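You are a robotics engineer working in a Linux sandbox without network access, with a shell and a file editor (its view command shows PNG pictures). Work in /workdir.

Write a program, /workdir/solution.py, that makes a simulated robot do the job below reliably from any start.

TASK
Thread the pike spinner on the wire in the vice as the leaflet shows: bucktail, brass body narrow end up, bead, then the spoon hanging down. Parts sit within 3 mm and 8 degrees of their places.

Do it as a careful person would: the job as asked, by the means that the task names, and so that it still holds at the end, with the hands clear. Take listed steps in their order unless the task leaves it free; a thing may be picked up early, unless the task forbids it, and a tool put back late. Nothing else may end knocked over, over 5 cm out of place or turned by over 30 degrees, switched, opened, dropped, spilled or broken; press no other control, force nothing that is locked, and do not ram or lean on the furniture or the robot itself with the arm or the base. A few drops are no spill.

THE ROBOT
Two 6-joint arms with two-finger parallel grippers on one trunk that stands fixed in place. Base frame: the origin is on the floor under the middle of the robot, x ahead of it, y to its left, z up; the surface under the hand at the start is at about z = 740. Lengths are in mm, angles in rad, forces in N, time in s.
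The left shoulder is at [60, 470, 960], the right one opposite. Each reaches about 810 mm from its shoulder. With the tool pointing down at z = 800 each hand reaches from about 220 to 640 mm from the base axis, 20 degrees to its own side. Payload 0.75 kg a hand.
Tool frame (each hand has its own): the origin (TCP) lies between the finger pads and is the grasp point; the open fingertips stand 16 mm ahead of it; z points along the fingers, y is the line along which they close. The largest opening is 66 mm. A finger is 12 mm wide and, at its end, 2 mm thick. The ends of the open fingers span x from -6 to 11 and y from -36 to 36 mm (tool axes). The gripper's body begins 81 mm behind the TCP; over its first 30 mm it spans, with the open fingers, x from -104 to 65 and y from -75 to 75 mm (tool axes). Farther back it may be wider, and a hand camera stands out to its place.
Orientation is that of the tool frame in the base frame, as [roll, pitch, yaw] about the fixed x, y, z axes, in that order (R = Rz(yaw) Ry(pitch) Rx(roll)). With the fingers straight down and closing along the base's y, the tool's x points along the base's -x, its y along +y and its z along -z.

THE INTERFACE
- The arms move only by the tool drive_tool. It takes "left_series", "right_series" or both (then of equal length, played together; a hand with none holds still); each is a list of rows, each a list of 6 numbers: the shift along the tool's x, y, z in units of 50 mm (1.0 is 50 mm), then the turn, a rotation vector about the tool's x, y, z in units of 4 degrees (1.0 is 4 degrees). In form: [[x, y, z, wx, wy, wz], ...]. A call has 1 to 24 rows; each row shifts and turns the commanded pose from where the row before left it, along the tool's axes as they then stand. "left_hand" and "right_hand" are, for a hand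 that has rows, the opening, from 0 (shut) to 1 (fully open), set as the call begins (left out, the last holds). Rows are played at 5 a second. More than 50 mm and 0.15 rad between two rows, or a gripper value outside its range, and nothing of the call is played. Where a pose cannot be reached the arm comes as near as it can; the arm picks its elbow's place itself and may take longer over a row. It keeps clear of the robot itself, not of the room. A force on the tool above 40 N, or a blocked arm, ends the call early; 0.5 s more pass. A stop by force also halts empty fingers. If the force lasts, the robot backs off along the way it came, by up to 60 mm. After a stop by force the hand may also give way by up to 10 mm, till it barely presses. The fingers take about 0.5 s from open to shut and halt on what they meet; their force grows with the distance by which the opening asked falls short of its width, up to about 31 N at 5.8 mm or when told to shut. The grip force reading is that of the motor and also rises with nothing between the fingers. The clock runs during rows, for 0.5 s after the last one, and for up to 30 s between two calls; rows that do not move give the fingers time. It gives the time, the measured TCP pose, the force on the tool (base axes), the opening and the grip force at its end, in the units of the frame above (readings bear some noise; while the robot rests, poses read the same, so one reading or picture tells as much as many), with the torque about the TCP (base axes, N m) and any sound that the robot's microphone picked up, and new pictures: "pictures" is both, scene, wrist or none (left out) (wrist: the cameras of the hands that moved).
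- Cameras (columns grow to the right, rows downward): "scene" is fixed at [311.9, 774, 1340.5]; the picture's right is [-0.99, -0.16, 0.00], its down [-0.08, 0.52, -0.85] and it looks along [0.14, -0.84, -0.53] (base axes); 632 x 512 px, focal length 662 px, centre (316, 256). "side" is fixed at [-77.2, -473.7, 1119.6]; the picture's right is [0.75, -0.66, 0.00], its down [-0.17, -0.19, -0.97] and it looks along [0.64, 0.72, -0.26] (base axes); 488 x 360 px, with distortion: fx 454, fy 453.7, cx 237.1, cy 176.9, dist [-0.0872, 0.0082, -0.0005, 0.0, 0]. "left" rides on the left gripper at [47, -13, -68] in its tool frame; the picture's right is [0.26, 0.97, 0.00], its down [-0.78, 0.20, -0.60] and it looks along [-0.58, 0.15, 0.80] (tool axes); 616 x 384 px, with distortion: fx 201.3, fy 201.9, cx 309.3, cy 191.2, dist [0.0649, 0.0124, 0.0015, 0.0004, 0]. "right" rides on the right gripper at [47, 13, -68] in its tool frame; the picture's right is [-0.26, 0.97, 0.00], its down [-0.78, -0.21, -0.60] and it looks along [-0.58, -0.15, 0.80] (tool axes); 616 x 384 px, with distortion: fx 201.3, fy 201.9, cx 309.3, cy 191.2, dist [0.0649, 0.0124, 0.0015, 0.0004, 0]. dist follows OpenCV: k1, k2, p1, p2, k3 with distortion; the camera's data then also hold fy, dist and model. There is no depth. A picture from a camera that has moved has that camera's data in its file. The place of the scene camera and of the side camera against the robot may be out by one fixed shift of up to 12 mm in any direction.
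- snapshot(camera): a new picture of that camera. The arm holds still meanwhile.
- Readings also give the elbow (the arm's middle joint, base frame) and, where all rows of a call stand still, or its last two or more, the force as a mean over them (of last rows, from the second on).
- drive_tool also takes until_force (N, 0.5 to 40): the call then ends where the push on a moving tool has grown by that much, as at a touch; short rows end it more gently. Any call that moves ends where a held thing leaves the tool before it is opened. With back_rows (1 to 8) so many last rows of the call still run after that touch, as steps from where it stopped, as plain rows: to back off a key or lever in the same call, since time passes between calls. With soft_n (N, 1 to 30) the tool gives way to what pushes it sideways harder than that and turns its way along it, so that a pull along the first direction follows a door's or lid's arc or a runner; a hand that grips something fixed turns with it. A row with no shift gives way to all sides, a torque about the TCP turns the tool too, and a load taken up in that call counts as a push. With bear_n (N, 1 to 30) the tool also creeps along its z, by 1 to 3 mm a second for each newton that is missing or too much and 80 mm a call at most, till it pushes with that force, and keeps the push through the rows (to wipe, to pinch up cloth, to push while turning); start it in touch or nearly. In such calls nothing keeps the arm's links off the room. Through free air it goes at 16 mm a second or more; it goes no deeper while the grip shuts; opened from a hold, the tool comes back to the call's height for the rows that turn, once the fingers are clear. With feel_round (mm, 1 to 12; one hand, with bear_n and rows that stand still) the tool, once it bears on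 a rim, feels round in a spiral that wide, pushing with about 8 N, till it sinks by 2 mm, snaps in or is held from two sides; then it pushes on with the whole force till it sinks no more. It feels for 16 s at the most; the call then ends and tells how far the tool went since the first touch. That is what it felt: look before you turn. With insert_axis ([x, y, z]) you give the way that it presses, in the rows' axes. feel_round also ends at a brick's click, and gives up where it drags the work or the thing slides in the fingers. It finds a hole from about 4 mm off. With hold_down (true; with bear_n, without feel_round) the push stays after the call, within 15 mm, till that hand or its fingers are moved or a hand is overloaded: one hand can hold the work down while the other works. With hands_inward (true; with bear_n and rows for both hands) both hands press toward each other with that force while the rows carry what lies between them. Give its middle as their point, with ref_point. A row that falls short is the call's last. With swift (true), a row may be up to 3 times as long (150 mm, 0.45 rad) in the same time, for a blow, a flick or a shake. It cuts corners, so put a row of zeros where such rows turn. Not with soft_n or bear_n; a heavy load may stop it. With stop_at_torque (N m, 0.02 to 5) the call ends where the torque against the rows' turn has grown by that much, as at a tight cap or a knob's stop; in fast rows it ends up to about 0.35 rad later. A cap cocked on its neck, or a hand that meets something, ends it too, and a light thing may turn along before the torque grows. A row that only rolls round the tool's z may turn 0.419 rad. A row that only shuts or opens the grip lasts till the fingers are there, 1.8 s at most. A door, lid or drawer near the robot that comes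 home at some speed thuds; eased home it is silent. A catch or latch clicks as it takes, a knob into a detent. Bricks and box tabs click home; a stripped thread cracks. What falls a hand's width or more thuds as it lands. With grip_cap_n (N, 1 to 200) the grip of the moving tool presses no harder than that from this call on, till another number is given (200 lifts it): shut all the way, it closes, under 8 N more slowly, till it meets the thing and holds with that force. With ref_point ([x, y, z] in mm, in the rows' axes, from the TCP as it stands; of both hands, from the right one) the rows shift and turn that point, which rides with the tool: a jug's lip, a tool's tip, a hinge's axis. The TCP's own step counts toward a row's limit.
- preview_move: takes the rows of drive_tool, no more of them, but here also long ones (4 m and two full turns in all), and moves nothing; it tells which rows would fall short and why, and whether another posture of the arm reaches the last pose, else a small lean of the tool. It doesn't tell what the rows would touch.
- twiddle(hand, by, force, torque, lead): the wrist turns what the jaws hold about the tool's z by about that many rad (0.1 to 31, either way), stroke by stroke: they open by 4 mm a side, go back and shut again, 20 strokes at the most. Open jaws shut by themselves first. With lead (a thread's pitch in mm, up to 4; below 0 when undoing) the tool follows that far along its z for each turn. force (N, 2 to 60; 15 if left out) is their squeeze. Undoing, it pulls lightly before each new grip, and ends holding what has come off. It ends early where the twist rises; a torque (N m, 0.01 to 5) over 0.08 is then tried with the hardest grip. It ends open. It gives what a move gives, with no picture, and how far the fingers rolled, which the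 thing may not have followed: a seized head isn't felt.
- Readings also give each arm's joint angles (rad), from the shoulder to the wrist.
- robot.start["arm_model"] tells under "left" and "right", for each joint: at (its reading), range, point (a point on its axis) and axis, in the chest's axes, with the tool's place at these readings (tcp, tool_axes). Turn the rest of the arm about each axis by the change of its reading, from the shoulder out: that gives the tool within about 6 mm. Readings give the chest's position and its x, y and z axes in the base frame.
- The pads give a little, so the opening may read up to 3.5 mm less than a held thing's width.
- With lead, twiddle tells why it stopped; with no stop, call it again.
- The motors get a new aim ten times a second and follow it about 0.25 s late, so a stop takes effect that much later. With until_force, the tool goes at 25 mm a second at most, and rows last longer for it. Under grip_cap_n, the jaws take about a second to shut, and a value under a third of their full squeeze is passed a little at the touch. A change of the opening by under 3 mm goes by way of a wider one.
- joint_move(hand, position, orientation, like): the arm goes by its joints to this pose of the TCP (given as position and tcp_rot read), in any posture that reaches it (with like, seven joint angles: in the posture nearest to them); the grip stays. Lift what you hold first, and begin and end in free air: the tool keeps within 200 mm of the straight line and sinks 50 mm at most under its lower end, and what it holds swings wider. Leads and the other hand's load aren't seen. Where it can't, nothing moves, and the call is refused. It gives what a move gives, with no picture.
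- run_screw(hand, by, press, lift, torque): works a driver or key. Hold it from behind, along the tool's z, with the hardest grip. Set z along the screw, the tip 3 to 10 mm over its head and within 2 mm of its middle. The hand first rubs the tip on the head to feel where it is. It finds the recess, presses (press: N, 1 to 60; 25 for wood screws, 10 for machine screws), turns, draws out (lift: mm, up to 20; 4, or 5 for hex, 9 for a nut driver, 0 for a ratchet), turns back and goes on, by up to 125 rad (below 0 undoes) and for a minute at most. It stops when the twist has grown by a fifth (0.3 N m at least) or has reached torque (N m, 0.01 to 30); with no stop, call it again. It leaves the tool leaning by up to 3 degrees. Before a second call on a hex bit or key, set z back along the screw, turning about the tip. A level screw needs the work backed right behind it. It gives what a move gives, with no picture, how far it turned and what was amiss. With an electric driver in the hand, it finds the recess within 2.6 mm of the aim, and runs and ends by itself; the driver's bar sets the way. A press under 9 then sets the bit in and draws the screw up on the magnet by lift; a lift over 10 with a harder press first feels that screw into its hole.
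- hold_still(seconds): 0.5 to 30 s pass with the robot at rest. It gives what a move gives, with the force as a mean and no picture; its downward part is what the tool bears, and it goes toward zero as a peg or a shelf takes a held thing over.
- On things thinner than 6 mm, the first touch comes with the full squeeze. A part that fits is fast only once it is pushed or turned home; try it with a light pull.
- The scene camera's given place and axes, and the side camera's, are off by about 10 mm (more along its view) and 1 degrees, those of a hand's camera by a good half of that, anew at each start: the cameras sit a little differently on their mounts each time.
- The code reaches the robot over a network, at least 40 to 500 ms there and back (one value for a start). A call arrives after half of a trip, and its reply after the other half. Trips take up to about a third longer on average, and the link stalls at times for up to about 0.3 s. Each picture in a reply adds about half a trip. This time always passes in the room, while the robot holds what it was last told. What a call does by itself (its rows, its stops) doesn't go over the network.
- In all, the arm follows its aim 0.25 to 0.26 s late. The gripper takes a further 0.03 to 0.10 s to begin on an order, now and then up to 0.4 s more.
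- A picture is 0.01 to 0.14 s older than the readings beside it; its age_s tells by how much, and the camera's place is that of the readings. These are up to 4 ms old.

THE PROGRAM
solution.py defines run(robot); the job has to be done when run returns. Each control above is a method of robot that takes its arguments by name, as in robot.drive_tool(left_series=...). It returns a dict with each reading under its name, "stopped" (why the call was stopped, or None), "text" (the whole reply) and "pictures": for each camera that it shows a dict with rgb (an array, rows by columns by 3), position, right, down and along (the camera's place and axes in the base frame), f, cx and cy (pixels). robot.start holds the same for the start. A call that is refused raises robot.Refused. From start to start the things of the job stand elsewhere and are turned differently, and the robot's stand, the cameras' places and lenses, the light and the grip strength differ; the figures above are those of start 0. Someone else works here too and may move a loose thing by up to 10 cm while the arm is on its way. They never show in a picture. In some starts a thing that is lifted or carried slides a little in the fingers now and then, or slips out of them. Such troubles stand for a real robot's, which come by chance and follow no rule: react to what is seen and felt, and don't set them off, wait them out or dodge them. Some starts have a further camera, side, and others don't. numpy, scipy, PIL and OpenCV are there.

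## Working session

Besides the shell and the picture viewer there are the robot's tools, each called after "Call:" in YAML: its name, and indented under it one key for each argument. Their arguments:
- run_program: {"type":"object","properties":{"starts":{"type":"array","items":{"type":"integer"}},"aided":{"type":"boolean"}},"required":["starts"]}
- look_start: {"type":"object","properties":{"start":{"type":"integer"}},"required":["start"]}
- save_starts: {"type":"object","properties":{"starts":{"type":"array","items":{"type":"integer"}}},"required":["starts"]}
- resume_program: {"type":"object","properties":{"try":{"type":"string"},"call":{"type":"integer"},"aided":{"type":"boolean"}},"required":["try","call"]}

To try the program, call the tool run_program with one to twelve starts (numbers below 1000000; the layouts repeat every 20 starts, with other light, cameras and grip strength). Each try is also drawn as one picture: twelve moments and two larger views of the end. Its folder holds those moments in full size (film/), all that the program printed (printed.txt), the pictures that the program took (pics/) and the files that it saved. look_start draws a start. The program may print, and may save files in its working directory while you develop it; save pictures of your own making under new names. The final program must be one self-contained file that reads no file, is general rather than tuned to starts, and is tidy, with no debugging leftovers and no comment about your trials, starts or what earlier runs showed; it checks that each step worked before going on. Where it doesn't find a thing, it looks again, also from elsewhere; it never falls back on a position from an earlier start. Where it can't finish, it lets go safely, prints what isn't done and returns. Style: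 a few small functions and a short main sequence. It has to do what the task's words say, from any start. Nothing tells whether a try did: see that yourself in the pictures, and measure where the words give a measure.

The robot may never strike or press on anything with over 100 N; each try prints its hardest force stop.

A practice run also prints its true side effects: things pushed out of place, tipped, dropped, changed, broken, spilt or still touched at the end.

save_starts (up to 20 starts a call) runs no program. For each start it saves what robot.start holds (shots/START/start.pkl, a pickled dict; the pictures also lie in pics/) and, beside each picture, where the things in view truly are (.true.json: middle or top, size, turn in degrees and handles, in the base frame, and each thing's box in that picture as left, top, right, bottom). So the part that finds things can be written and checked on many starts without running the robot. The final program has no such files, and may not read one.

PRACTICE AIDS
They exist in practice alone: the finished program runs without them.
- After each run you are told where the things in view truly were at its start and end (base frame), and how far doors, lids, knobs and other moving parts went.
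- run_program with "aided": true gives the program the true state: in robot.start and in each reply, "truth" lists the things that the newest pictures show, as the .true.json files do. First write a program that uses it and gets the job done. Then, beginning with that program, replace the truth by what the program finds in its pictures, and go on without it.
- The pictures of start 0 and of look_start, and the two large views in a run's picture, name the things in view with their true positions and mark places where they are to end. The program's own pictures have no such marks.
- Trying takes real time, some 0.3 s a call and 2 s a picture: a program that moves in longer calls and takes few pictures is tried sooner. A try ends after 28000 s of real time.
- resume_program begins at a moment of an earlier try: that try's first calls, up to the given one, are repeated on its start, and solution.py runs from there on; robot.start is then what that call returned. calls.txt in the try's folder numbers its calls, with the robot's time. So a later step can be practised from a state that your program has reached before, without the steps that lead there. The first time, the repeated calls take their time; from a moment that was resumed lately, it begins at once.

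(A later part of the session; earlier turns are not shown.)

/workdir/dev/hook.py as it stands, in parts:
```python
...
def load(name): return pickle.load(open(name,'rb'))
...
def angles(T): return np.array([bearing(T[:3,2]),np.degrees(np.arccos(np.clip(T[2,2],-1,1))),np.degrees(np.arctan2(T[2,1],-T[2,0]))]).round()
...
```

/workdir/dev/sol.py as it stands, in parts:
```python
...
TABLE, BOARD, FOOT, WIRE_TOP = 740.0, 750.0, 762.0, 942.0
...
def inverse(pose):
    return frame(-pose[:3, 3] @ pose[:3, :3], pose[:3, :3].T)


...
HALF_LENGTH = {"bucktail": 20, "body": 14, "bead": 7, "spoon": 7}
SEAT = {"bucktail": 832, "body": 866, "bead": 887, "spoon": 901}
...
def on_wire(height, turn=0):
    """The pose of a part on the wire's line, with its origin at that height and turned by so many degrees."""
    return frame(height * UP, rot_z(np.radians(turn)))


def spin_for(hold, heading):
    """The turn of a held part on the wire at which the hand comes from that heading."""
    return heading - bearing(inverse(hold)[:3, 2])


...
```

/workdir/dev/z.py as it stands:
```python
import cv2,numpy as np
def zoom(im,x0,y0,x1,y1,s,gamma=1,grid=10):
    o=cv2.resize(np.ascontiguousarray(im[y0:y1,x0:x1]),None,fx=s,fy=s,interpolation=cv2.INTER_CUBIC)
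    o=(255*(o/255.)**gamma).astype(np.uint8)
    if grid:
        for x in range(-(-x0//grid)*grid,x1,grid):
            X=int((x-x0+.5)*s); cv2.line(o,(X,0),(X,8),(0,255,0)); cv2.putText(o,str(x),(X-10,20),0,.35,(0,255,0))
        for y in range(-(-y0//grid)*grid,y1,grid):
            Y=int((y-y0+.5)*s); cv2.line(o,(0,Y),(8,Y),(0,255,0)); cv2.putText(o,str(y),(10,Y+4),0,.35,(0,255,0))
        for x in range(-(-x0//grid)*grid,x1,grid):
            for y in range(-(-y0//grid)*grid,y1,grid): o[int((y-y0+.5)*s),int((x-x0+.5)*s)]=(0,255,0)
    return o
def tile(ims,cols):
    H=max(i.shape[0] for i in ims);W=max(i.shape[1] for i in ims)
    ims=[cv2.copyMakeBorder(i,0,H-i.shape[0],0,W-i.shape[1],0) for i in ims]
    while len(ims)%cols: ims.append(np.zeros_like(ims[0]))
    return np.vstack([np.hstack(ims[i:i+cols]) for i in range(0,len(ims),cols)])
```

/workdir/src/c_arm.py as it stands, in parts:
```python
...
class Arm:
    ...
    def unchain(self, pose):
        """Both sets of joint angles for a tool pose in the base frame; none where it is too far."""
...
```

Call:
run_program:
  starts: [207,205,212,213,214,215,216,217,218,219,220,221]
  aided: true

```text
start 207: the program ran to its end; ended at 981 s after 482 calls; force stops 0; side effects: none; picture: runs/050_start207/film.png
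truly, at the start (base frame, mm): yellow bucktail middle [496.0, 305.0, 770.0], turned -56.0 degrees; brass spinner body middle [536.0, -30.0, 764.0], turned 12.0 degrees; red bead middle [437.0, 274.0, 757.0], turned 16.0 degrees; spinner spoon middle [453.0, -113.0, 744.0], turned -148.0 degrees; spinner vice middle [520.0, 150.0, 846.0], turned -90.0 degrees; spinner board middle [520.0, 150.0, 779.0], turned -90.0 degrees
truly, at the end (base frame, mm): yellow bucktail middle [519.0, 151.0, 832.0], turned -120.0 degrees; brass spinner body middle [518.0, 151.0, 866.0], turned -84.0 degrees; red bead middle [519.0, 150.0, 887.0], turned -94.0 degrees; spinner spoon middle [383.0, -426.0, 744.0], turned -148.0 degrees; spinner vice middle [519.0, 151.0, 846.0], turned -90.0 degrees; spinner board middle [520.0, 150.0, 779.0], turned -90.0 degrees; pike spinner leaflet middle [768.0, 122.0, 873.0], turned -92.0 degrees
184 Trying again: the body does not sit in the fingers as it should.
379 Trying again: the right hand cannot get there.
472 Trying again: there is no free way.
482 Trying again: there is no free way.
482 Not done: threading the spoon, turning the blade to the right; there is no free way.

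start 205: the program ran to its end; ended at 1006 s after 509 calls; force stops 0; side effects: none; picture: runs/050_start205/film.png
truly, at the start (base frame, mm): yellow bucktail middle [522.0, 154.0, 770.0], turned -144.0 degrees; brass spinner body middle [533.0, -286.0, 747.0], turned 23.0 degrees; red bead middle [543.0, -201.0, 757.0], turned -83.0 degrees; spinner spoon middle [367.0, -38.0, 744.0], turned 27.0 degrees; spinner vice middle [520.0, -50.0, 846.0], turned -90.0 degrees; spinner board middle [520.0, -50.0, 779.0], turned -90.0 degrees
truly, at the end (base frame, mm): yellow bucktail middle [521.0, -50.0, 832.0], turned -120.0 degrees; brass spinner body middle [520.0, -49.0, 866.0], turned 97.0 degrees; red bead middle [521.0, -49.0, 887.0], turned -132.0 degrees; spinner spoon middle [521.0, -54.0, 880.0], turned -89.0 degrees
275 Trying again: the left hand cannot get there.
332 Trying again: the wire is not to be seen.
458 Trying again: the right hand cannot get there.
507 The spinner is threaded.

start 212: the program ran to its end; ended at 1167 s after 643 calls; force stops 0; side effects: none; picture: runs/050_start212/film.png
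truly, at the start (base frame, mm): yellow bucktail middle [377.0, -17.0, 760.0], turned -71.0 degrees; brass spinner body middle [486.0, 105.0, 764.0], turned 155.0 degrees; red bead middle [425.0, -91.0, 757.0], turned -97.0 degrees; spinner spoon middle [455.0, 57.0, 758.0], turned 132.0 degrees; spinner vice middle [520.0, -50.0, 846.0], turned -90.0 degrees; spinner board middle [520.0, -50.0, 779.0], turned -90.0 degrees
truly, at the end (base frame, mm): yellow bucktail middle [520.0, -49.0, 832.0], turned -11.0 degrees; brass spinner body middle [520.0, -50.0, 866.0], turned 2.0 degrees; red bead middle [521.0, -50.0, 887.0], turned -57.0 degrees; spinner spoon middle [520.0, -55.0, 880.0], turned -89.0 degrees
128 Trying again: the left hand stopped: stopped in row 1 (left hand): the held thing left the tool; the commanded
199 Trying again: the left hand stopped: stopped in row 17 (left hand): the held thing left the tool; the commande
439 Trying again: the left hand stopped: stopped in row 6 (left hand): the held thing left the tool; the commanded
525 Trying again: the spoon does not sit in the fingers as it should.
641 The spinner is threaded.

start 213: the program ran to its end; ended at 741 s after 388 calls; force stops 0; side effects: none; picture: runs/050_start213/film.png
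truly, at the start (base frame, mm): yellow bucktail middle [514.0, -72.0, 770.0], turned 14.0 degrees; brass spinner body middle [541.0, 218.0, 754.0], turned -138.0 degrees; red bead middle [452.0, 23.0, 747.0], turned -11.0 degrees; spinner spoon middle [488.0, -251.0, 744.0], turned 63.0 degrees; spinner vice middle [570.0, 0.0, 846.0], turned -90.0 degrees; spinner board middle [570.0, 0.0, 779.0], turned -90.0 degrees
truly, at the end (base frame, mm): yellow bucktail middle [569.0, -1.0, 832.0], turned 28.0 degrees; brass spinner body middle [569.0, 0.0, 866.0], turned -96.0 degrees; red bead middle [569.0, 0.0, 887.0], turned -68.0 degrees; spinner spoon middle [570.0, -5.0, 880.0], turned -91.0 degrees
127 Trying again: the left hand stopped: stopped in row 6 (left hand): the held thing left the tool; the commanded
386 The spinner is threaded.

start 214: the program ran to its end; ended at 632 s after 335 calls; force stops 0; side effects: none; picture: runs/050_start214/film.png
truly, at the start (base frame, mm): yellow bucktail middle [501.0, 201.0, 770.0], turned -64.0 degrees; brass spinner body middle [375.0, 78.0, 754.0], turned -80.0 degrees; red bead middle [610.0, 60.0, 757.0], turned 5.0 degrees; spinner spoon middle [416.0, 28.0, 750.0], turned -178.0 degrees; spinner vice middle [520.0, 50.0, 846.0], turned -90.0 degrees; spinner board middle [520.0, 50.0, 779.0], turned -90.0 degrees
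truly, at the end (base frame, mm): yellow bucktail middle [520.0, 51.0, 832.0], turned -58.0 degrees; brass spinner body middle [519.0, 50.0, 866.0], turned -56.0 degrees; red bead middle [520.0, 51.0, 887.0], turned -4.0 degrees; spinner spoon middle [520.0, 47.0, 880.0], turned -91.0 degrees
333 The spinner is threaded.

start 215: the program ran to its end; ended at 801 s after 443 calls; force stops 0; side effects: none; picture: runs/050_start215/film.png
truly, at the start (base frame, mm): yellow bucktail middle [477.0, 146.0, 771.0], turned -89.0 degrees; brass spinner body middle [443.0, 246.0, 764.0], turned 17.0 degrees; red bead middle [416.0, 29.0, 757.0], turned 115.0 degrees; spinner spoon middle [549.0, 133.0, 758.0], turned -157.0 degrees; spinner vice middle [520.0, 50.0, 846.0], turned -90.0 degrees; spinner board middle [520.0, 50.0, 779.0], turned -90.0 degrees; pike spinner leaflet middle [766.0, 79.0, 873.0], turned -87.0 degrees
truly, at the end (base frame, mm): yellow bucktail middle [518.0, 50.0, 832.0], turned -78.0 degrees; brass spinner body middle [518.0, 50.0, 866.0], turned 81.0 degrees; red bead middle [518.0, 51.0, 887.0], turned 150.0 degrees; spinner spoon middle [519.0, 47.0, 880.0], turned -87.0 degrees
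76 Trying again: the bucktail does not come off the board.
207 Trying again: the left hand stopped: stopped in row 17 (left hand): the held thing left the tool; the commande
441 The spinner is threaded.

start 216: the program ran to its end; ended at 631 s after 329 calls; force stops 0; side effects: none; picture: runs/050_start216/film.png
truly, at the start (base frame, mm): yellow bucktail middle [505.0, 261.0, 750.0], turned -174.0 degrees; brass spinner body middle [575.0, 116.0, 764.0], turned -12.0 degrees; red bead middle [589.0, -218.0, 747.0], turned -11.0 degrees; spinner spoon middle [457.0, -145.0, 751.0], turned -172.0 degrees; spinner vice middle [570.0, 0.0, 846.0], turned -90.0 degrees; spinner board middle [570.0, 0.0, 779.0], turned -90.0 degrees
truly, at the end (base frame, mm): yellow bucktail middle [571.0, -1.0, 832.0], turned -14.0 degrees; brass spinner body middle [570.0, 0.0, 866.0], turned -45.0 degrees; red bead middle [570.0, -1.0, 887.0], turned -64.0 degrees; spinner spoon middle [570.0, -5.0, 880.0], turned -91.0 degrees
327 The spinner is threaded.

start 217: the program ran to its end; ended at 789 s after 428 calls; force stops 0; side effects: none; picture: runs/050_start217/film.png
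truly, at the start (base frame, mm): yellow bucktail middle [566.0, 226.0, 770.0], turned -46.0 degrees; brass spinner body middle [560.0, 158.0, 764.0], turned 7.0 degrees; red bead middle [500.0, -21.0, 747.0], turned 70.0 degrees; spinner spoon middle [490.0, -152.0, 748.0], turned -98.0 degrees; spinner vice middle [620.0, 50.0, 846.0], turned -90.0 degrees; spinner board middle [620.0, 50.0, 779.0], turned -90.0 degrees
truly, at the end (base frame, mm): yellow bucktail middle [620.0, 50.0, 832.0], turned -35.0 degrees; brass spinner body middle [621.0, 49.0, 866.0], turned 107.0 degrees; red bead middle [621.0, 51.0, 887.0], turned 36.0 degrees; spinner spoon middle [622.0, 45.0, 880.0], turned -87.0 degrees
127 Trying again: the left hand stopped: stopped in row 2 (left hand): the held thing left the tool; the commanded
426 The spinner is threaded.

start 218: the program ran to its end; ended at 1468 s after 624 calls; force stops 0; side effects: none; picture: runs/050_start218/film.png
truly, at the start (base frame, mm): yellow bucktail middle [658.0, -175.0, 749.0], turned -74.0 degrees; brass spinner body middle [513.0, -254.0, 764.0], turned 141.0 degrees; red bead middle [500.0, 182.0, 748.0], turned -119.0 degrees; spinner spoon middle [544.0, -205.0, 758.0], turned -170.0 degrees; spinner vice middle [520.0, -50.0, 846.0], turned -90.0 degrees; spinner board middle [520.0, -50.0, 779.0], turned -90.0 degrees
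truly, at the end (base frame, mm): yellow bucktail middle [522.0, -50.0, 832.0], turned -178.0 degrees; brass spinner body middle [521.0, -50.0, 866.0], turned 114.0 degrees; red bead middle [521.0, -50.0, 887.0], turned 136.0 degrees; spinner spoon middle [522.0, -54.0, 880.0], turned -91.0 degrees
313 Trying again: the right hand stopped: stopped in row 1 (right hand): the held thing left the tool; the command
389 Trying again: the spoon does not sit in the fingers as it should.
444 Trying again: the spoon lies where no hand can take it.
622 The spinner is threaded.

start 219: the program ran to its end; ended at 854 s after 442 calls; force stops 0; side effects: none; picture: runs/050_start219/film.png
truly, at the start (base frame, mm): yellow bucktail middle [414.0, 153.0, 770.0], turned 146.0 degrees; brass spinner body middle [451.0, -58.0, 764.0], turned 53.0 degrees; red bead middle [592.0, 318.0, 757.0], turned 7.0 degrees; spinner spoon middle [387.0, -25.0, 744.0], turned -48.0 degrees; spinner vice middle [520.0, 150.0, 846.0], turned -90.0 degrees; spinner board middle [520.0, 150.0, 779.0], turned -90.0 degrees
truly, at the end (base frame, mm): yellow bucktail middle [521.0, 151.0, 832.0], turned 130.0 degrees; brass spinner body middle [521.0, 151.0, 866.0], turned -14.0 degrees; red bead middle [521.0, 151.0, 887.0], turned -169.0 degrees; spinner spoon middle [521.0, 146.0, 880.0], turned -90.0 degrees; spinner vice middle [520.0, 150.0, 846.0], turned -90.0 degrees
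256 Trying again: the left hand stopped: stopped in row 12 (left hand): the held thing left the tool; the commande
440 The spinner is threaded.

start 220: the program ran to its end; ended at 1028 s after 491 calls; force stops 0; side effects: none; picture: runs/050_start220/film.png
truly, at the start (base frame, mm): yellow bucktail middle [379.0, 71.0, 760.0], turned -82.0 degrees; brass spinner body middle [423.0, -58.0, 764.0], turned 108.0 degrees; red bead middle [569.0, 209.0, 757.0], turned 145.0 degrees; spinner spoon middle [436.0, -15.0, 758.0], turned 155.0 degrees; spinner vice middle [520.0, 50.0, 846.0], turned -90.0 degrees; spinner board middle [520.0, 50.0, 779.0], turned -90.0 degrees
truly, at the end (base frame, mm): yellow bucktail middle [520.0, 50.0, 832.0], turned -116.0 degrees; brass spinner body middle [521.0, 50.0, 866.0], turned 155.0 degrees; red bead middle [520.0, 49.0, 887.0], turned 109.0 degrees; spinner spoon middle [520.0, 46.0, 880.0], turned -88.0 degrees
130 Trying again: the right hand stopped: stopped in row 9 (right hand): the held thing left the tool; the command
214 Trying again: the right hand cannot get there.
489 The spinner is threaded.

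start 221: the program ran to its end; ended at 802 s after 412 calls; force stops 0; side effects: none; picture: runs/050_start221/film.png
truly, at the start (base frame, mm): yellow bucktail middle [556.0, 71.0, 770.0], turned 35.0 degrees; brass spinner body middle [512.0, 268.0, 764.0], turned 98.0 degrees; red bead middle [495.0, -107.0, 747.0], turned -162.0 degrees; spinner spoon middle [464.0, -45.0, 758.0], turned -137.0 degrees; spinner vice middle [520.0, 150.0, 846.0], turned -90.0 degrees; spinner board middle [520.0, 150.0, 779.0], turned -90.0 degrees
truly, at the end (base frame, mm): yellow bucktail middle [520.0, 151.0, 832.0], turned -36.0 degrees; brass spinner body middle [520.0, 151.0, 866.0], turned 60.0 degrees; red bead middle [520.0, 150.0, 887.0], turned 162.0 degrees; spinner spoon middle [520.0, 146.0, 880.0], turned -89.0 degrees; spinner vice middle [520.0, 150.0, 846.0], turned -90.0 degrees
410 The spinner is threaded.
```

```bash
cd /workdir && cat dev/lg.sh; cut -c1-220 runs/050_start207/log.txt | grep -vE 'checkpoint' | sed -n '8,200p'
```

```text
#!/bin/bash
# lg.sh run-glob [regex]
for d in /workdir/runs/$1; do echo "== $(basename $d)"; grep -v checkpoint $d/log.txt | grep -E "${2:-.}" | sed 's/  */ /g; s/\[ /[/g; s/ \]/]/g; s/\. / /g; s/\.\]/]/g' | cut -c1-170; done
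87     sight tip [  2.1   0.6 944.2] mouth [  0.1   0.6 -17.1] hold [1.8 0.  6.3] 0.93 true [  0.   1. 945.] y-121 t0
96   lowered [ -0.3   0.1 833.9] [-2.5, 0.3, 2.7]
109 seat bucktail 2 0.76 [  0.2   0.2 832.1] [-140.    0.  140.] yaw 0 true [ -1.   1. 832.] y-120 t0 vice true [  0.   0. 846.] y-90 t0
118 match body 3 0.81 [  18.6 -180.3  764.5] [-81.   0.  81.] true [  16. -180.  764.] y12 t0
118 relay ('right', 14.8, '[ -72. -120.  764.] [-141.    0.   81.]')
118 pick body right 0.1 hold [ 0.85 -0.    4.76] [-0.59  0.   -0.81] heading None
130   picked w 13.5 hold [1.49 0.2  5.28]
138 set down [ -72. -120.  764.] [-141.    0.   81.]
149 match body 3 0.92 [ -74.1 -116.9  764.9] [-88.   0.  88.] true [ -78. -118.  764.] y-49 t0
149 pick body left -0.0 hold [ 0.96 -0.    4.68] [-0.56  0.   -0.83] heading -35
164   picked w 13.3 hold [1.19 0.75 5.19]
168     alone [ 1.2 -0.   4.7] 0.79
173     sight tip [  1.6   1.9 942.7] mouth [-1.2  1.3 17.5] hold [ 1.3 -0.1  4.5] 0.89 true [ -2.   2. 973.] y-68 t1
176     sight tip [  1.6   2.  943.2] mouth [-1.5  0.9  8.8] hold [ 1.5 -0.1  4.3] 0.89 true [ -2.   2. 964.] y-69 t2
184 PRINT Trying again: the body does not sit in the fingers as it should.
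199 set down [ -72. -120.  764.] [-88.   0.  88.]
211 match body 3 0.92 [ -68.7 -123.6  764.2] [-178.    0.  178.] true [ -73. -124.  764.] y-50 t0
211 pick body left -0.0 hold [0.96 0.   4.68] [-0.56  0.   -0.83] heading -35
226   picked w 13.8 hold [0.51 1.15 5.45]
230     alone [0.9 0.  5.2] 0.84
235     sight tip [  1.1   2.  942.7] mouth [-1.5  0.4 16.6] hold [1.2 0.  4.8] 0.92 true [ -3.   2. 972.] y-87 t2
238     sight tip [  0.9   2.4 943.2] mouth [-0.4  0.3  9.3] hold [1.4 0.  4.5] 0.87 true [ -2.   1. 965.] y-87 t2
246     sight tip [  1.3   2.  943.5] mouth [ -0.1  -0.1 -16. ] hold [ 1.7 -0.1  4.3] 0.83 true [ -1.   1. 939.] y-86 t2
252   lowered [ -0.4  -0.2 867.8] [1.7, -1.1, 1.5]
265 seat body 2 0.88 [ -0.  -0. 866.] [-55.   1.  53.] yaw -2 true [ -1.   1. 866.] y-85 t0 vice true [  0.   1. 846.] y-90 t0
276 match bead 3 0.84 [-81.4 124.8 757.8] [ 161.    0. -161.] true [-83. 124. 757.] y16 t0
276 bore [-81.4 124.8 757.8] [  0.   0. 180.]
276 pick bead left -0.1 hold [ 3.91  0.   10.  ] [-0.79  0.   -0.62] heading -75
291   picked w 14.4 hold [4.59 0.23 9.95]
296     alone [ 4.7  0.1 10. ] 0.89
301     sight tip [  1.3   2.  943.2] mouth [ 1.  -1.1 15.1] hold [ 4.7  0.1 10. ] 0.87 true [  0.   0. 963.] y-95 t1
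304     sight tip [  1.5   1.5 943.5] mouth [-2.3  0.1  8.5] hold [ 4.5  0.1 10.4] 0.87 true [ -3.   1. 956.] y-95 t1
310     sight tip [  1.4   1.6 944. ] mouth [  0.6   0.3 -17.8] hold [ 4.5  0.1 10.4] 0.93 true [  0.   1. 931.] y-95 t1
315   lowered [  0.7  -0.4 888.9] [0.1, 0.2, 2.7]
327 seat bead 2 0.87 [  0.5   0.1 887.1] [ 47.   1. -53.] yaw -6 true [  0.   1. 887.] y-95 t0 vice true [  0.   1. 846.] y-90 t0
336 match spoon 3 0.91 [ -51.2 -246.4  748.2] [ 60.  62. 166.] true [ -67. -263.  744.] y-148 t62
336 pick spoon right 1.4 hold [ 4.99  0.   10.21] [-0.99  0.   -0.14] heading 44
350   picked w 8.4 hold [ 4.62 -0.39 10.7 ]
355     alone [ 4.7 -0.  12.7] 0.57
366     sight tip [  1.2  -0.1 941. ] mouth [-1.5 -2.2 18.2] hold [ 5.8 -0.1 10.8] 0.74 true [ -7.  -6. 946.] y-139 t2
369     sight tip [  0.7  -0.2 941.3] mouth [ 1.   0.8 12.1] hold [ 5.8  0.1 10.8] 0.79 true [ -6.  -3. 940.] y-139 t1
377     SIGHT tip [  0.7  -0.2 942. ] mouth [  1.3   0.3 -17.2] hold [ 5.3  0.1 11. ] 0.54 true [ -7.  -4. 910.] y-138 t0
379 PRINT Trying again: the right hand cannot get there.
395 seat spoon 2 0.33 [  0.3   0.1 901.2] [38. 10. -1.] yaw 36 true [-137. -576.  744.] y-148 t63 vice true [ -1.   1. 846.] y-90 t0
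431 survey
465 survey spoon [ 24.  19. 769.]
472 PRINT Trying again: there is no free way.
482 PRINT Trying again: there is no free way.
482 PRINT Not done: threading the spoon, turning the blade to the right; there is no free way.
```

```bash
cd /workdir && cut -c1-220 runs/050_start205/log.txt | grep -B7 -A2 PRINT; echo ======; cut -c1-220 runs/050_start220/log.txt | grep -B7 -A2 'cannot get'
```

```text
231 pick spoon left 1.0 hold [ 7.11 -0.   10.51] [-0.94  0.   -0.34] heading -89
245   picked w 8.1 hold [ 7.14 -0.26 11.22]
249     alone [ 4.6  0.3 14.7] 0.6
260     sight tip [  1.   -0.  943.7] mouth [-0.1  7.  13.4] hold [ 8.  -0.1 10. ] 0.83 true [  2.  15. 942.] y72 t7
263     sight tip [  1.    0.1 944. ] mouth [-1.3 -0.4  7.8] hold [ 8.  -0.1 10. ] 0.82 true [  1.   6. 935.] y72 t1
269     SIGHT tip [  1.    0.1 943.7] mouth [ -0.7   1.4 -21.8] hold [ 8.2 -0.1  9.5] 0.59 true [  1.   8. 906.] y72 t1
273   lowered [ -0.2   0.5 901.7] [-0.4, 0.9, 2.2]
275 PRINT Trying again: the left hand cannot get there.
289 set down [-77.3 106.  761.1] [-99.  59. 157.]
checkpoint 291 291 563.6
301 match spoon 3 0.67 [-76.5 106.9 758.3] [-106.   60. -172.] true [-71. 127. 754.] y50 t62
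301 pick spoon left -0.7 hold [ 5.1  -0.   10.05] [-1.    0.   -0.03] heading -49
314   picked w 8.3 hold [ 5.09 -0.3  10.17]
319     alone [ 3.5  0.1 17.2] 0.58
332 PRINT Trying again: the wire is not to be seen.
342 set down [-86.2 115.4 757.4] [-164.   61. -177.]
380 survey spoon [-77. 119. 758.]
--
427   lowered [ -0.1   0.2 903.4] [-0.2, -1.6, 1.6]
432   swivel left [-212. -178.] w 8.6 at [  0.    0.5 905.4] [-132.    0.  -46.] yaw -178
444 seat spoon 2 0.85 [  0.2  -0.3 901.1] [175.   8.   5.] yaw -179 true [ -4.   0. 880.] y-180 t8 vice true [  0.   0. 846.] y-90 t0
checkpoint 444 444 870.1
444 sleeve right [-0.94  0.   -0.34] 180
447     align 0.35 [-0.6 -1.4 -1.4]
451     align 0.38 [-0.3 -1.  -0.5]
458 PRINT Trying again: the right hand cannot get there.
472 seat spoon 2 0.8 [  0.2   0.  901.2] [-155.    8.  -10.] yaw -165 true [ -4.   0. 880.] y-166 t7 vice true [  0.   0. 846.] y-90 t0
checkpoint 472 472 928.4
472 sleeve right [-0.64  0.   -0.77] 180
477     align 0.54 [-0.1  0.5  0. ]
481     align 0.55 [0.3 0.  0.4]
495   swivel right [-165.  -90.] w 8.2 at [  1.6   4.2 903. ] [107.   0. 163.] yaw -90
507 seat spoon 2 0.88 [ -0.2   0.2 901. ] [-93.   7.   3.] yaw -90 true [  1.  -4. 880.] y-89 t7 vice true [  0.   1. 846.] y-90 t0
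507 PRINT The spinner is threaded.
======
177 survey bead [ 49. 159. 757.] spoon [-62. -60. 759.] body [-117. -117.  748.]
186 match body 3 0.8 [-117.7 -107.9  753.8] [-68.   0.  68.] true [-119. -108.  754.] y119 t0
186 pick body right 0.5 hold [ 1.79 -0.    8.94] [-0.64  0.   -0.77] heading 48
202   picked w 12.9 hold [ 1.96 -0.9  10.21]
206     alone [ 1.1 -0.1 10.6] 0.94
211     sight tip [  1.3   0.9 941.8] mouth [-1.9 -0.9 21.1] hold [ 1.7 -0.1  9.7] 0.79 true [ -2.  -1. 976.] y161 t1
214     sight tip [  2.2   1.9 941.8] mouth [-0.8 -0.4 10.5] hold [1.8 0.  9.8] 0.7 true [ -1.  -1. 966.] y160 t1
214 PRINT Trying again: the right hand cannot get there.
227 set down [ -72. -120.  764.] [-68.   0.  68.]
checkpoint 229 229 482.9
```

```bash
cd /workdir/dev && ls ../runs/050_start207/*.pkl | tr '\n' ' '; cat > t67.py <<'E'
from hook import *
import sys
for run,ck,n,side,heading in (('050_start207',327,377,1,44),('050_start220',177,214,1,48),('050_start205',None,269,0,-89),('048_start137',None,None,0,None)):
    cks=sorted(glob.glob(f'/workdir/runs/{run}/ck_*.pkl'),key=lambda f:int(f.split('_')[-1][:-4]))
    if n is None: continue
    room=load([f for f in cks if int(f.split('_')[-1][:-4])<n][-1])['room']; arm=room.arms[side]
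    name,views,tool,hold,o,tr=load(f'/workdir/runs/{run}/d_hold_{n}.pkl'); hold=o[0]
    print(run,name,'now',views[0].joints)
    for hd in (heading,heading-10,heading+10):
      for z in np.linspace(WIRE_TOP+HALF_LENGTH[name]+10,SEAT[name],4):
        T=on_wire(z,spin_for(hold,hd))@inverse(hold)
        print(hd,round(z),[q-arm.offsets for q in arm.unchain(inverse(arm.base)@T@inverse(arm.flange))])
E
python3 t67.py
```

```text
../runs/050_start207/ck_109.pkl ../runs/050_start207/ck_138.pkl ../runs/050_start207/ck_201.pkl ../runs/050_start207/ck_265.pkl ../runs/050_start207/ck_327.pkl ../runs/050_start207/ck_395.pkl ../runs/050_start207/ck_40.pkl ../runs/050_start207/ck_475.pkl ../runs/050_start207/d_hold_168.pkl ../runs/050_start207/d_hold_173.pkl ../runs/050_start207/d_hold_176.pkl ../runs/050_start207/d_hold_184.pkl ../runs/050_start207/d_hold_230.pkl ../runs/050_start207/d_hold_235.pkl ../runs/050_start207/d_hold_238.pkl ../runs/050_start207/d_hold_246.pkl ../runs/050_start207/d_hold_296.pkl ../runs/050_start207/d_hold_301.pkl ../runs/050_start207/d_hold_304.pkl ../runs/050_start207/d_hold_310.pkl ../runs/050_start207/d_hold_355.pkl ../runs/050_start207/d_hold_366.pkl ../runs/050_start207/d_hold_369.pkl ../runs/050_start207/d_hold_377.pkl ../runs/050_start207/d_hold_69.pkl ../runs/050_start207/d_hold_74.pkl ../runs/050_start207/d_hold_77.pkl ../runs/050_start207/d_hold_87.pkl ../runs/050_start207/d_seat_109.pkl ../runs/050_start207/d_seat_265.pkl ../runs/050_start207/d_seat_327.pkl ../runs/050_start207/d_seat_395.pkl 050_start207 spoon now [ 1.01  1.02  0.89  0.92 -0.31 -0.83]
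44 959 [array([ 1.  ,  1.  ,  0.71, -0.81,  0.31,  0.91]), array([ 1.  ,  1.  ,  0.71,  2.34, -0.33, -2.23])]
44 940 [array([ 1.  ,  1.01,  0.74, -0.92,  0.28,  1.02]), array([ 1.  ,  1.01,  0.74,  2.23, -0.29, -2.12])]
44 920 [array([ 1.  ,  1.04,  0.76, -1.04,  0.26,  1.15]), array([ 1.  ,  1.04,  0.76,  2.1 , -0.27, -1.99])]
44 901 [array([ 1.  ,  1.07,  0.77, -1.17,  0.24,  1.29]), array([ 1.  ,  1.07,  0.77,  1.97, -0.25, -1.86])]
34 959 [array([ 1.05,  1.09,  0.52, -0.96,  0.55,  1.1 ]), array([ 1.05,  1.09,  0.52,  2.18, -0.56, -2.05])]
34 940 [array([ 1.05,  1.1 ,  0.56, -1.04,  0.52,  1.18]), array([ 1.05,  1.1 ,  0.56,  2.11, -0.53, -1.96])]
34 920 [array([ 1.05,  1.12,  0.59, -1.11,  0.5 ,  1.26]), array([ 1.05,  1.12,  0.59,  2.04, -0.51, -1.88])]
34 901 [array([ 1.05,  1.15,  0.61, -1.17,  0.48,  1.34]), array([ 1.05,  1.15,  0.61,  1.97, -0.49, -1.8 ])]
54 959 [array([ 0.94,  0.97,  0.76, -0.05,  0.19,  0.09]), array([ 0.94,  0.97,  0.76,  3.1 , -0.2 , -3.05])]
54 940 [array([ 0.94,  0.99,  0.79, -0.05,  0.15,  0.1 ]), array([ 0.94,  0.99,  0.79,  3.09, -0.16, -3.04])]
54 920 [array([ 0.94,  1.01,  0.81, -0.06,  0.11,  0.1 ]), array([ 0.94,  1.01,  0.81,  3.09, -0.12, -3.04])]
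54 901 [array([ 0.94,  1.04,  0.82, -0.07,  0.07,  0.12]), array([ 0.94,  1.04,  0.82,  3.07, -0.08, -3.03])]
050_start220 body now [ 0.86  0.94  0.51 -0.07  1.06  0.04]
48 966 []
48 933 [array([ 0.86,  1.07,  0.32, -0.07,  1.2 ,  0.04]), array([ 0.86,  1.07,  0.32,  3.07, -1.09, -3.1 ])]
48 899 [array([ 0.86,  1.02,  0.54, -0.07,  1.03,  0.04]), array([ 0.86,  1.02,  0.54,  3.07, -0.93, -3.1 ])]
48 866 [array([ 0.86,  1.03,  0.63, -0.07,  0.93,  0.05]), array([ 0.86,  1.03,  0.63,  3.07, -0.83, -3.1 ])]
38 966 []
38 933 []
38 899 [array([ 0.89,  1.05,  0.49, -0.21,  1.08,  0.29]), array([ 0.89,  1.05,  0.49,  2.93, -0.97, -2.85])]
38 866 [array([ 0.89,  1.05,  0.59, -0.22,  0.97,  0.31]), array([ 0.89,  1.05,  0.59,  2.92, -0.87, -2.83])]
58 966 []
58 933 []
58 899 [array([ 0.82,  1.04,  0.49,  0.07,  1.07, -0.2 ]), array([ 0.82,  1.04,  0.49, -3.07, -0.97,  2.94])]
58 866 [array([ 0.82,  1.05,  0.6 ,  0.08,  0.96, -0.22]), array([ 0.82,  1.05,  0.6 , -3.06, -0.86,  2.92])]
050_start205 spoon now [ 0.62  0.9   1.06  1.56  0.86 -1.88]
-89 959 [array([ 0.62,  0.85,  1.03,  1.48,  0.85, -1.76]), array([ 0.62,  0.85,  1.03, -1.66, -0.93,  1.39])]
-89 940 [array([ 0.62,  0.88,  1.05,  1.51,  0.85, -1.81]), array([ 0.62,  0.88,  1.05, -1.63, -0.93,  1.33])]
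-89 920 [array([ 0.62,  0.91,  1.05,  1.55,  0.85, -1.86]), array([ 0.62,  0.91,  1.05, -1.6 , -0.93,  1.28])]
-89 901 [array([ 0.62,  0.95,  1.06,  1.58,  0.85, -1.91]), array([ 0.62,  0.95,  1.06, -1.57, -0.93,  1.23])]
-99 959 [array([ 0.59,  1.  ,  0.74,  1.36,  1.07, -1.63]), array([ 0.59,  1.  ,  0.74, -1.78, -1.15,  1.52])]
-99 940 [array([ 0.59,  1.03,  0.76,  1.38,  1.06, -1.67]), array([ 0.59,  1.03,  0.76, -1.76, -1.14,  1.47])]
-99 920 [array([ 0.59,  1.05,  0.77,  1.4 ,  1.05, -1.72]), array([ 0.59,  1.05,  0.77, -1.74, -1.13,  1.43])]
-99 901 [array([ 0.59,  1.09,  0.78,  1.42,  1.05, -1.76]), array([ 0.59,  1.09,  0.78, -1.72, -1.13,  1.39])]
-79 959 [array([ 0.67,  0.76,  1.22,  1.65,  0.65, -1.88]), array([ 0.67,  0.76,  1.22, -1.5 , -0.73,  1.26])]
-79 940 [array([ 0.67,  0.79,  1.23,  1.7 ,  0.65, -1.95]), array([ 0.67,  0.79,  1.23, -1.44, -0.73,  1.19])]
-79 920 [array([ 0.67,  0.82,  1.24,  1.75,  0.66, -2.01]), array([ 0.67,  0.82,  1.24, -1.4 , -0.74,  1.13])]
-79 901 [array([ 0.67,  0.86,  1.24,  1.79,  0.67, -2.07]), array([ 0.67,  0.86,  1.24, -1.35, -0.75,  1.07])]
```

```bash
cd /workdir/dev && cat t21.py; cat > t68.py <<'E'
from hook import *
import sys,re
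# tilt error of each fitted hold, against the true tilt (upright parts only)
for f in sorted(glob.glob('/workdir/runs/0[45]*/d_hold_*.pkl'),key=lambda f:(f.split('/')[3],int(f.split('_')[-1][:-4]))):
    name,views,tool,hold,o,tr=load(f); m=re.search(r't(\d+)$',tr)
    if not m or len(views)<2: continue
    t=int(m.group(1)); a=angles(tool@o[0])[1]; b=angles(tool@hold)[1]
    if abs(a-t)>6: print(f[14:],name,'before',b,'after',a,'true',t,'fit',round(o[1],2))
E
python3 t68.py; ls /workdir/runs/0[45]*/d_hold_*.pkl | wc -l
```

```text
from hook import *
import sys
cs=[]
for f in sys.argv[1:]:
    name,V,tool,hold,o,t=load('/workdir/runs/'+f); print(f,hold[:3,3],o[0][:3,3],o[1],t)
    for v in V:
        fat(v); p=tool@o[0]; p0=tool@hold
        c=Crop(v,moved(p0,[4,0,-14]),.3,(330,330),.6).text(f[4:])
        c.dots(moved(p0,silhouette(name)(v,inverse(v.pose)@p0)[0]),(0,0,255)).dots(moved(p,silhouette(name)(v,inverse(v.pose)@p)[0])); cs.append(c)
show(cs,4)
043_start54/d_hold_196.pkl bead before 1.0 after 1.0 true 8 fit 0.94
043_start58/d_hold_268.pkl bead before 0.0 after 0.0 true 8 fit 0.92
043_start58/d_hold_271.pkl bead before 0.0 after 0.0 true 8 fit 0.89
043_start58/d_hold_280.pkl bead before 0.0 after 0.0 true 8 fit 0.87
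043_start58/d_hold_286.pkl bead before 0.0 after 0.0 true 8 fit 0.84
044_start61/d_hold_235.pkl bead before 0.0 after 0.0 true 8 fit 0.93
044_start61/d_hold_238.pkl bead before 0.0 after 0.0 true 8 fit 0.97
044_start61/d_hold_248.pkl bead before 0.0 after 0.0 true 7 fit 0.97
044_start68/d_hold_431.pkl bead before 0.0 after 0.0 true 7 fit 0.78
048_start132/d_hold_196.pkl bead before 1.0 after 1.0 true 9 fit 0.97
048_start132/d_hold_199.pkl bead before 0.0 after 0.0 true 10 fit 0.94
048_start132/d_hold_205.pkl bead before 0.0 after 0.0 true 9 fit 0.95
048_start138/d_hold_393.pkl bead before 0.0 after 0.0 true 171 fit 0.76
048_start138/d_hold_396.pkl bead before 0.0 after 0.0 true 171 fit 0.67
048_start138/d_hold_402.pkl bead before 1.0 after 1.0 true 172 fit 0.81
050_start207/d_hold_184.pkl body before 0.0 after 11.0 true 2 fit 0.4
050_start207/d_hold_377.pkl spoon before 0.0 after 12.0 true 0 fit 0.54
050_start212/d_hold_525.pkl spoon before 0.0 after 0.0 true 55 fit 0.4
891
```

```bash
cd /workdir/dev && rm -f ../v/a.png; python3 t21.py 050_start207/d_hold_377.pkl 050_start207/d_hold_184.pkl 050_start220/d_hold_211.pkl 050_start220/d_hold_214.pkl 050_start212/d_hold_525.pkl 050_start218/d_hold_389.pkl; python3 - <<'E'
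from hook import *
for n in (206,211,214):
    name,views,tool,hold,o,tr=load(f'/workdir/runs/050_start220/d_hold_{n}.pkl'); print(hold[:3,2],o[0][:3,2],views[0].joints,angles(tool@o[0]))
E
```

```text
050_start207/d_hold_377.pkl [ 5.83  0.13 10.82] [ 5.34  0.14 10.96] 0.543794105437941 true [ -7.  -4. 910.] y-138 t0
050_start207/d_hold_184.pkl [ 1.48 -0.12  4.27] [ 1.88 -0.04  5.71] 0.40476190476190477 true [  0.   1. 939.] y-68 t2
050_start220/d_hold_211.pkl [ 1.1  -0.14 10.58] [ 1.69 -0.07  9.74] 0.7931681681681682 true [ -2.  -1. 976.] y161 t1
050_start220/d_hold_214.pkl [ 1.69 -0.07  9.74] [1.83 0.01 9.83] 0.6951951951951951 true [ -1.  -1. 966.] y160 t1
050_start212/d_hold_525.pkl [ 3.63 -0.19 20.63] [ 4.   -0.43 19.59] 0.40250321675049716 true [ 12. -15. 962.] y-50 t55
050_start218/d_hold_389.pkl [ 5.68  0.23 10.37] [ 2.49 -0.04  8.63] 0.23880597014925373 true [-29. -35. 756.] y-169 t74
[-0.64  0.   -0.77] [-0.64  0.01 -0.77] [ 0.86  0.89  0.56 -0.07  1.04  0.03] [-158.    0. -158.]
[-0.64  0.01 -0.77] [-0.63  0.01 -0.77] [ 0.86  0.89  0.56 -0.07  1.03  0.03] [-148.    1. -169.]
[-0.63  0.01 -0.77] [-0.57  0.01 -0.82] [ 0.86  0.94  0.51 -0.07  1.06  0.04] [-136.    5.  179.]
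```

View /workdir/v/a.png

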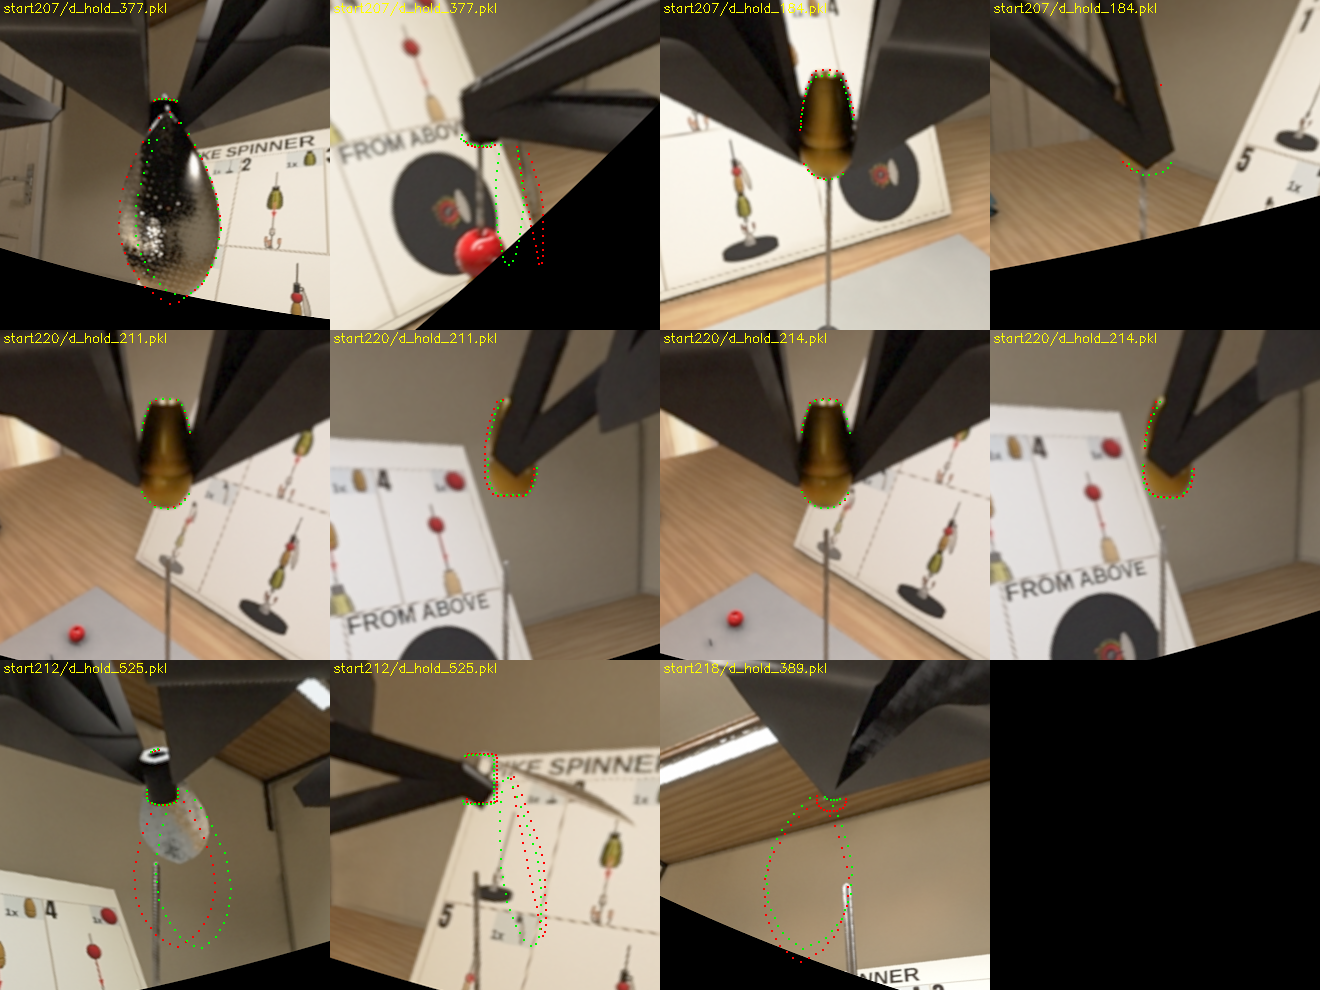

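```bash
cd /workdir && for s in 212 213 215 217 218 219 220; do echo == $s; grep -v checkpoint runs/050_start$s/log.txt | grep -B3 -A4 'STOP' | grep -v PRINT | sed 's/  */ /g; s/\[ /[/g; s/ \]/]/g; s/\. / /g; s/\.\]/]/g' | cut -c1-130; done
```

```text
== 212
114 match body 3 0.88 [-33.5 155.4 764.4] [45 0 -45] true [-34 155 764] y155 t0
114 pick body left -0.4 hold [0.63 0 4.94] [-0.64 0 -0.77] heading -49
127 picked w 0.2 hold [1.04 -0.24 4.55]
128 STOP stopped in row 1 (left hand): the held thing left the tool; the commanded pose is now the measured one
140 seat body 2 0.14 [0.4 -0.1 865.8] [-33 1 34] yaw 1 true [-37 185 757] y-120 t93 vice true [0 0 846] y-90 t0
175 survey bead [-94 -41 757] spoon [-44 101 759] body [-37 184 758]
184 match body 3 0.98 [-36.1 184.7 757.7] [140 91 -1] true [-37 185 757] y-120 t93
184 pick body left 1.5 hold [-1.37 -0 11.63] [-0.94 0 -0.34] heading -89
198 picked w 13.2 hold [-1.05 -0.27 12.18]
199 STOP stopped in row 17 (left hand): the held thing left the tool; the commanded pose is now the measured one
211 seat body 2 0.11 [-0.4 0.1 865.9] [-44 1 45] yaw 1 true [-52 144 757] y-177 t93 vice true [0 0 846] y-90 t0
246 survey bead [-94 -41 757] spoon [-44 101 759] body [-53 145 757]
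255 match body 3 0.95 [-50.9 144.6 757.4] [90 94 -8] true [-52 144 757] y-177 t93
--
416 set down [-58.4 125.2 760.4] [28 107 13]
426 match spoon 3 0.91 [-55.6 122.8 759.5] [26 107 13] true [-76 114 758] y168 t107
426 pick spoon left -0.1 hold [4.49 -0 9.9] [-1 0 0.07] heading -49
439 STOP stopped in row 6 (left hand): the held thing left the tool; the commanded pose is now the measured one
450 seat spoon 2 0.26 [0.1 0.3 901] [1 7 -7] yaw -6 true [-69 122 758] y-113 t107 vice true [0 0 846] y-90 t0
484 survey spoon [-54 139 759]
493 match spoon 3 0.68 [-52.5 138 758.2] [50 107 12] true [-69 122 758] y-113 t107
--
509 picked w 8.4 hold [5.33 1.07 10.73]
514 alone [3.6 -0.2 20.6] 0.49
532 STOP stopped (left hand): the held thing left the tool; the commanded pose is now the measured one
537 set down [-62.7 131.2 760.3] [47 107 -7]
549 match spoon 3 0.47 [-61 128.6 757.2] [-137 57 136] true [-48 131 758] y-170 t107
549 pick spoon left -0.4 hold [4.49 -0 9.9] [-1 0 0.07] heading -49
564 picked w 8.6 hold [4.56 -0.17 10.06]
== 213
104 seat bucktail 2 0.89 [0.1 -0.6 831.9] [89 1 -96] yaw -7 true [-1 -1 832] y28 t0 vice true [0 0 846] y-90 t0
113 match body 3 0.84 [-29.4 216.7 753.8] [154 0 -154] true [-29 218 754] y-138 t0
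113 pick body left 0.1 hold [1.79 -0 8.94] [-0.64 0 -0.77] heading -42
127 STOP stopped in row 6 (left hand): the held thing left the tool; the commanded pose is now the measured one
139 seat body 2 0.22 [-0.4 -0.2 865.9] [62 2 -63] yaw -1 true [-27 231 754] y-129 t0 vice true [0 0 846] y-90 t0
173 survey bead [-118 23 748] spoon [-100 -262 748] body [-27 231 754]
182 match body 3 0.91 [-27.1 229.8 753.4] [133 0 -133] true [-27 231 754] y-129 t0
== 215
192 match body 3 0.88 [-75.6 196.4 763.6] [133 0 -133] true [-80 197 764] y17 t0
192 pick body left -0.3 hold [1.47 -0 6.68] [-0.56 0 -0.83] heading -43
206 picked w 13.2 hold [1.07 0.12 6.58]
207 STOP stopped in row 17 (left hand): the held thing left the tool; the commanded pose is now the measured one
218 seat body 2 0.33 [-0.3 -0.2 866.1] [6 5 -23] yaw -17 true [-6 146 757] y-70 t93 vice true [-2 1 846] y-90 t0
254 survey bead [-103 -21 757] spoon [41 101 759] body [-4 145 757]
263 match body 3 0.99 [-2.6 144.8 757.6] [-157 93 -3] true [-6 146 757] y-70 t93
== 217
114 match body 3 0.76 [-57.9 108 763.5] [162 0 -162] true [-60 108 764] y7 t0
114 pick body left -0.3 hold [0.97 0 7.22] [-0.72 0 -0.69] heading -57
126 picked w 0.0 hold [0.95 0.7 6.91]
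127 STOP stopped in row 2 (left hand): the held thing left the tool; the commanded pose is now the measured one
138 seat body 2 0.2 [-0.4 -0.2 866.2] [157 1 -156] yaw 1 true [-103 95 757] y-122 t93 vice true [0 0 846] y-90 t0
174 survey bead [-119 -71 748] spoon [-139 -182 750] body [-103 95 757]
183 match body 3 0.95 [-101.5 94.6 757] [150 93 9] true [-103 95 757] y-122 t93
== 218
49 relay ('right', 22, '[-73 119.5 760.3] [24 98 2]')
49 pick bucktail right 0.1 hold [-2 -0 12.68] [-0.74 0 0.67] heading None
62 picked w 20.5 hold [-2.61 -0.6 12.25]
65 STOP stopped (right hand): the held thing left the tool; the commanded pose is now the measured one
70 set down [-73 119.5 760.3] [24 98 2]
82 match bucktail 3 0.87 [-77.3 116.2 759.4] [30 103 6] true [-78 117 759] y-50 t102
82 pick bucktail left -0.5 hold [-3.8 0 7.76] [-1 0 -0.03] heading -49
94 picked w 20.5 hold [-3.45 0.22 8.13]
--
299 match spoon 3 0.91 [40.8 -140.4 758.8] [49 107 13] true [24 -155 758] y-170 t107
299 pick spoon right 0.0 hold [4.63 0 9.59] [-0.96 0 0.28] heading 43
312 picked w 0.0 hold [4.32 0.43 9.54]
313 STOP stopped in row 1 (right hand): the held thing left the tool; the commanded pose is now the measured one
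324 seat spoon 2 0.27 [0.5 -0.3 900.9] [-3 8 3] yaw 0 true [42 -153 758] y-136 t107 vice true [1 -1 846] y-91 t0
359 survey spoon [62 -144 759]
368 match spoon 3 0.26 [61.6 -132.7 757.3] [-123 53 -139] true [45 -108 758] y151 t107
368 pick spoon right 1.1 hold [4.67 -0 9.44] [-0.93 0 0.37] heading 33
384 picked w 8.4 hold [5.68 0.23 10.37]
387 STOP stopped (right hand): the held thing left the tool; the commanded pose is now the measured one
389 alone [2.5 -0 8.6] 0.24
400 seat spoon 2 0.28 [0.1 0.4 900.9] [-9 8 7] yaw -1 true [-29 -35 756] y-169 t74 vice true [1 -1 846] y-91 t0
435 survey spoon [-15 -51 757]
== 219
243 match spoon 3 0.84 [-136.7 -153.6 748] [96 63 -162] true [-133 -175 744] y-48 t63
243 pick spoon left -0.1 hold [4.2 -0 10.92] [-0.79 0 -0.62] heading -75
255 picked w 8.1 hold [4.71 0.1 11.14]
256 STOP stopped in row 12 (left hand): the held thing left the tool; the commanded pose is now the measured one
267 seat spoon 2 0.32 [0.5 -0 900.9] [4 9 9] yaw 13 true [-137 -85 744] y53 t63 vice true [0 0 846] y-90 t0
303 survey spoon [-155 -92 748]
312 match spoon 3 0.82 [-155.9 -91.7 748] [-162 63 -162] true [-137 -85 744] y53 t63
== 220
113 match body 3 0.88 [-95.5 -107 763.3] [-177 0 177] true [-97 -108 764] y108 t0
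113 pick body right -0.4 hold [0.97 -0 7.22] [-0.72 0 -0.69] heading 48
129 picked w 13.4 hold [1.47 -0.99 7.42]
130 STOP stopped in row 9 (right hand): the held thing left the tool; the commanded pose is now the measured one
141 seat body 2 0.23 [-0.3 -0 866.1] [-28 3 30] yaw 2 true [-119 -108 754] y119 t0 vice true [0 0 846] y-90 t0
177 survey bead [49 159 757] spoon [-62 -60 759] body [-117 -117 748]
186 match body 3 0.8 [-117.7 -107.9 753.8] [-68 0 68] true [-119 -108 754] y119 t0
```

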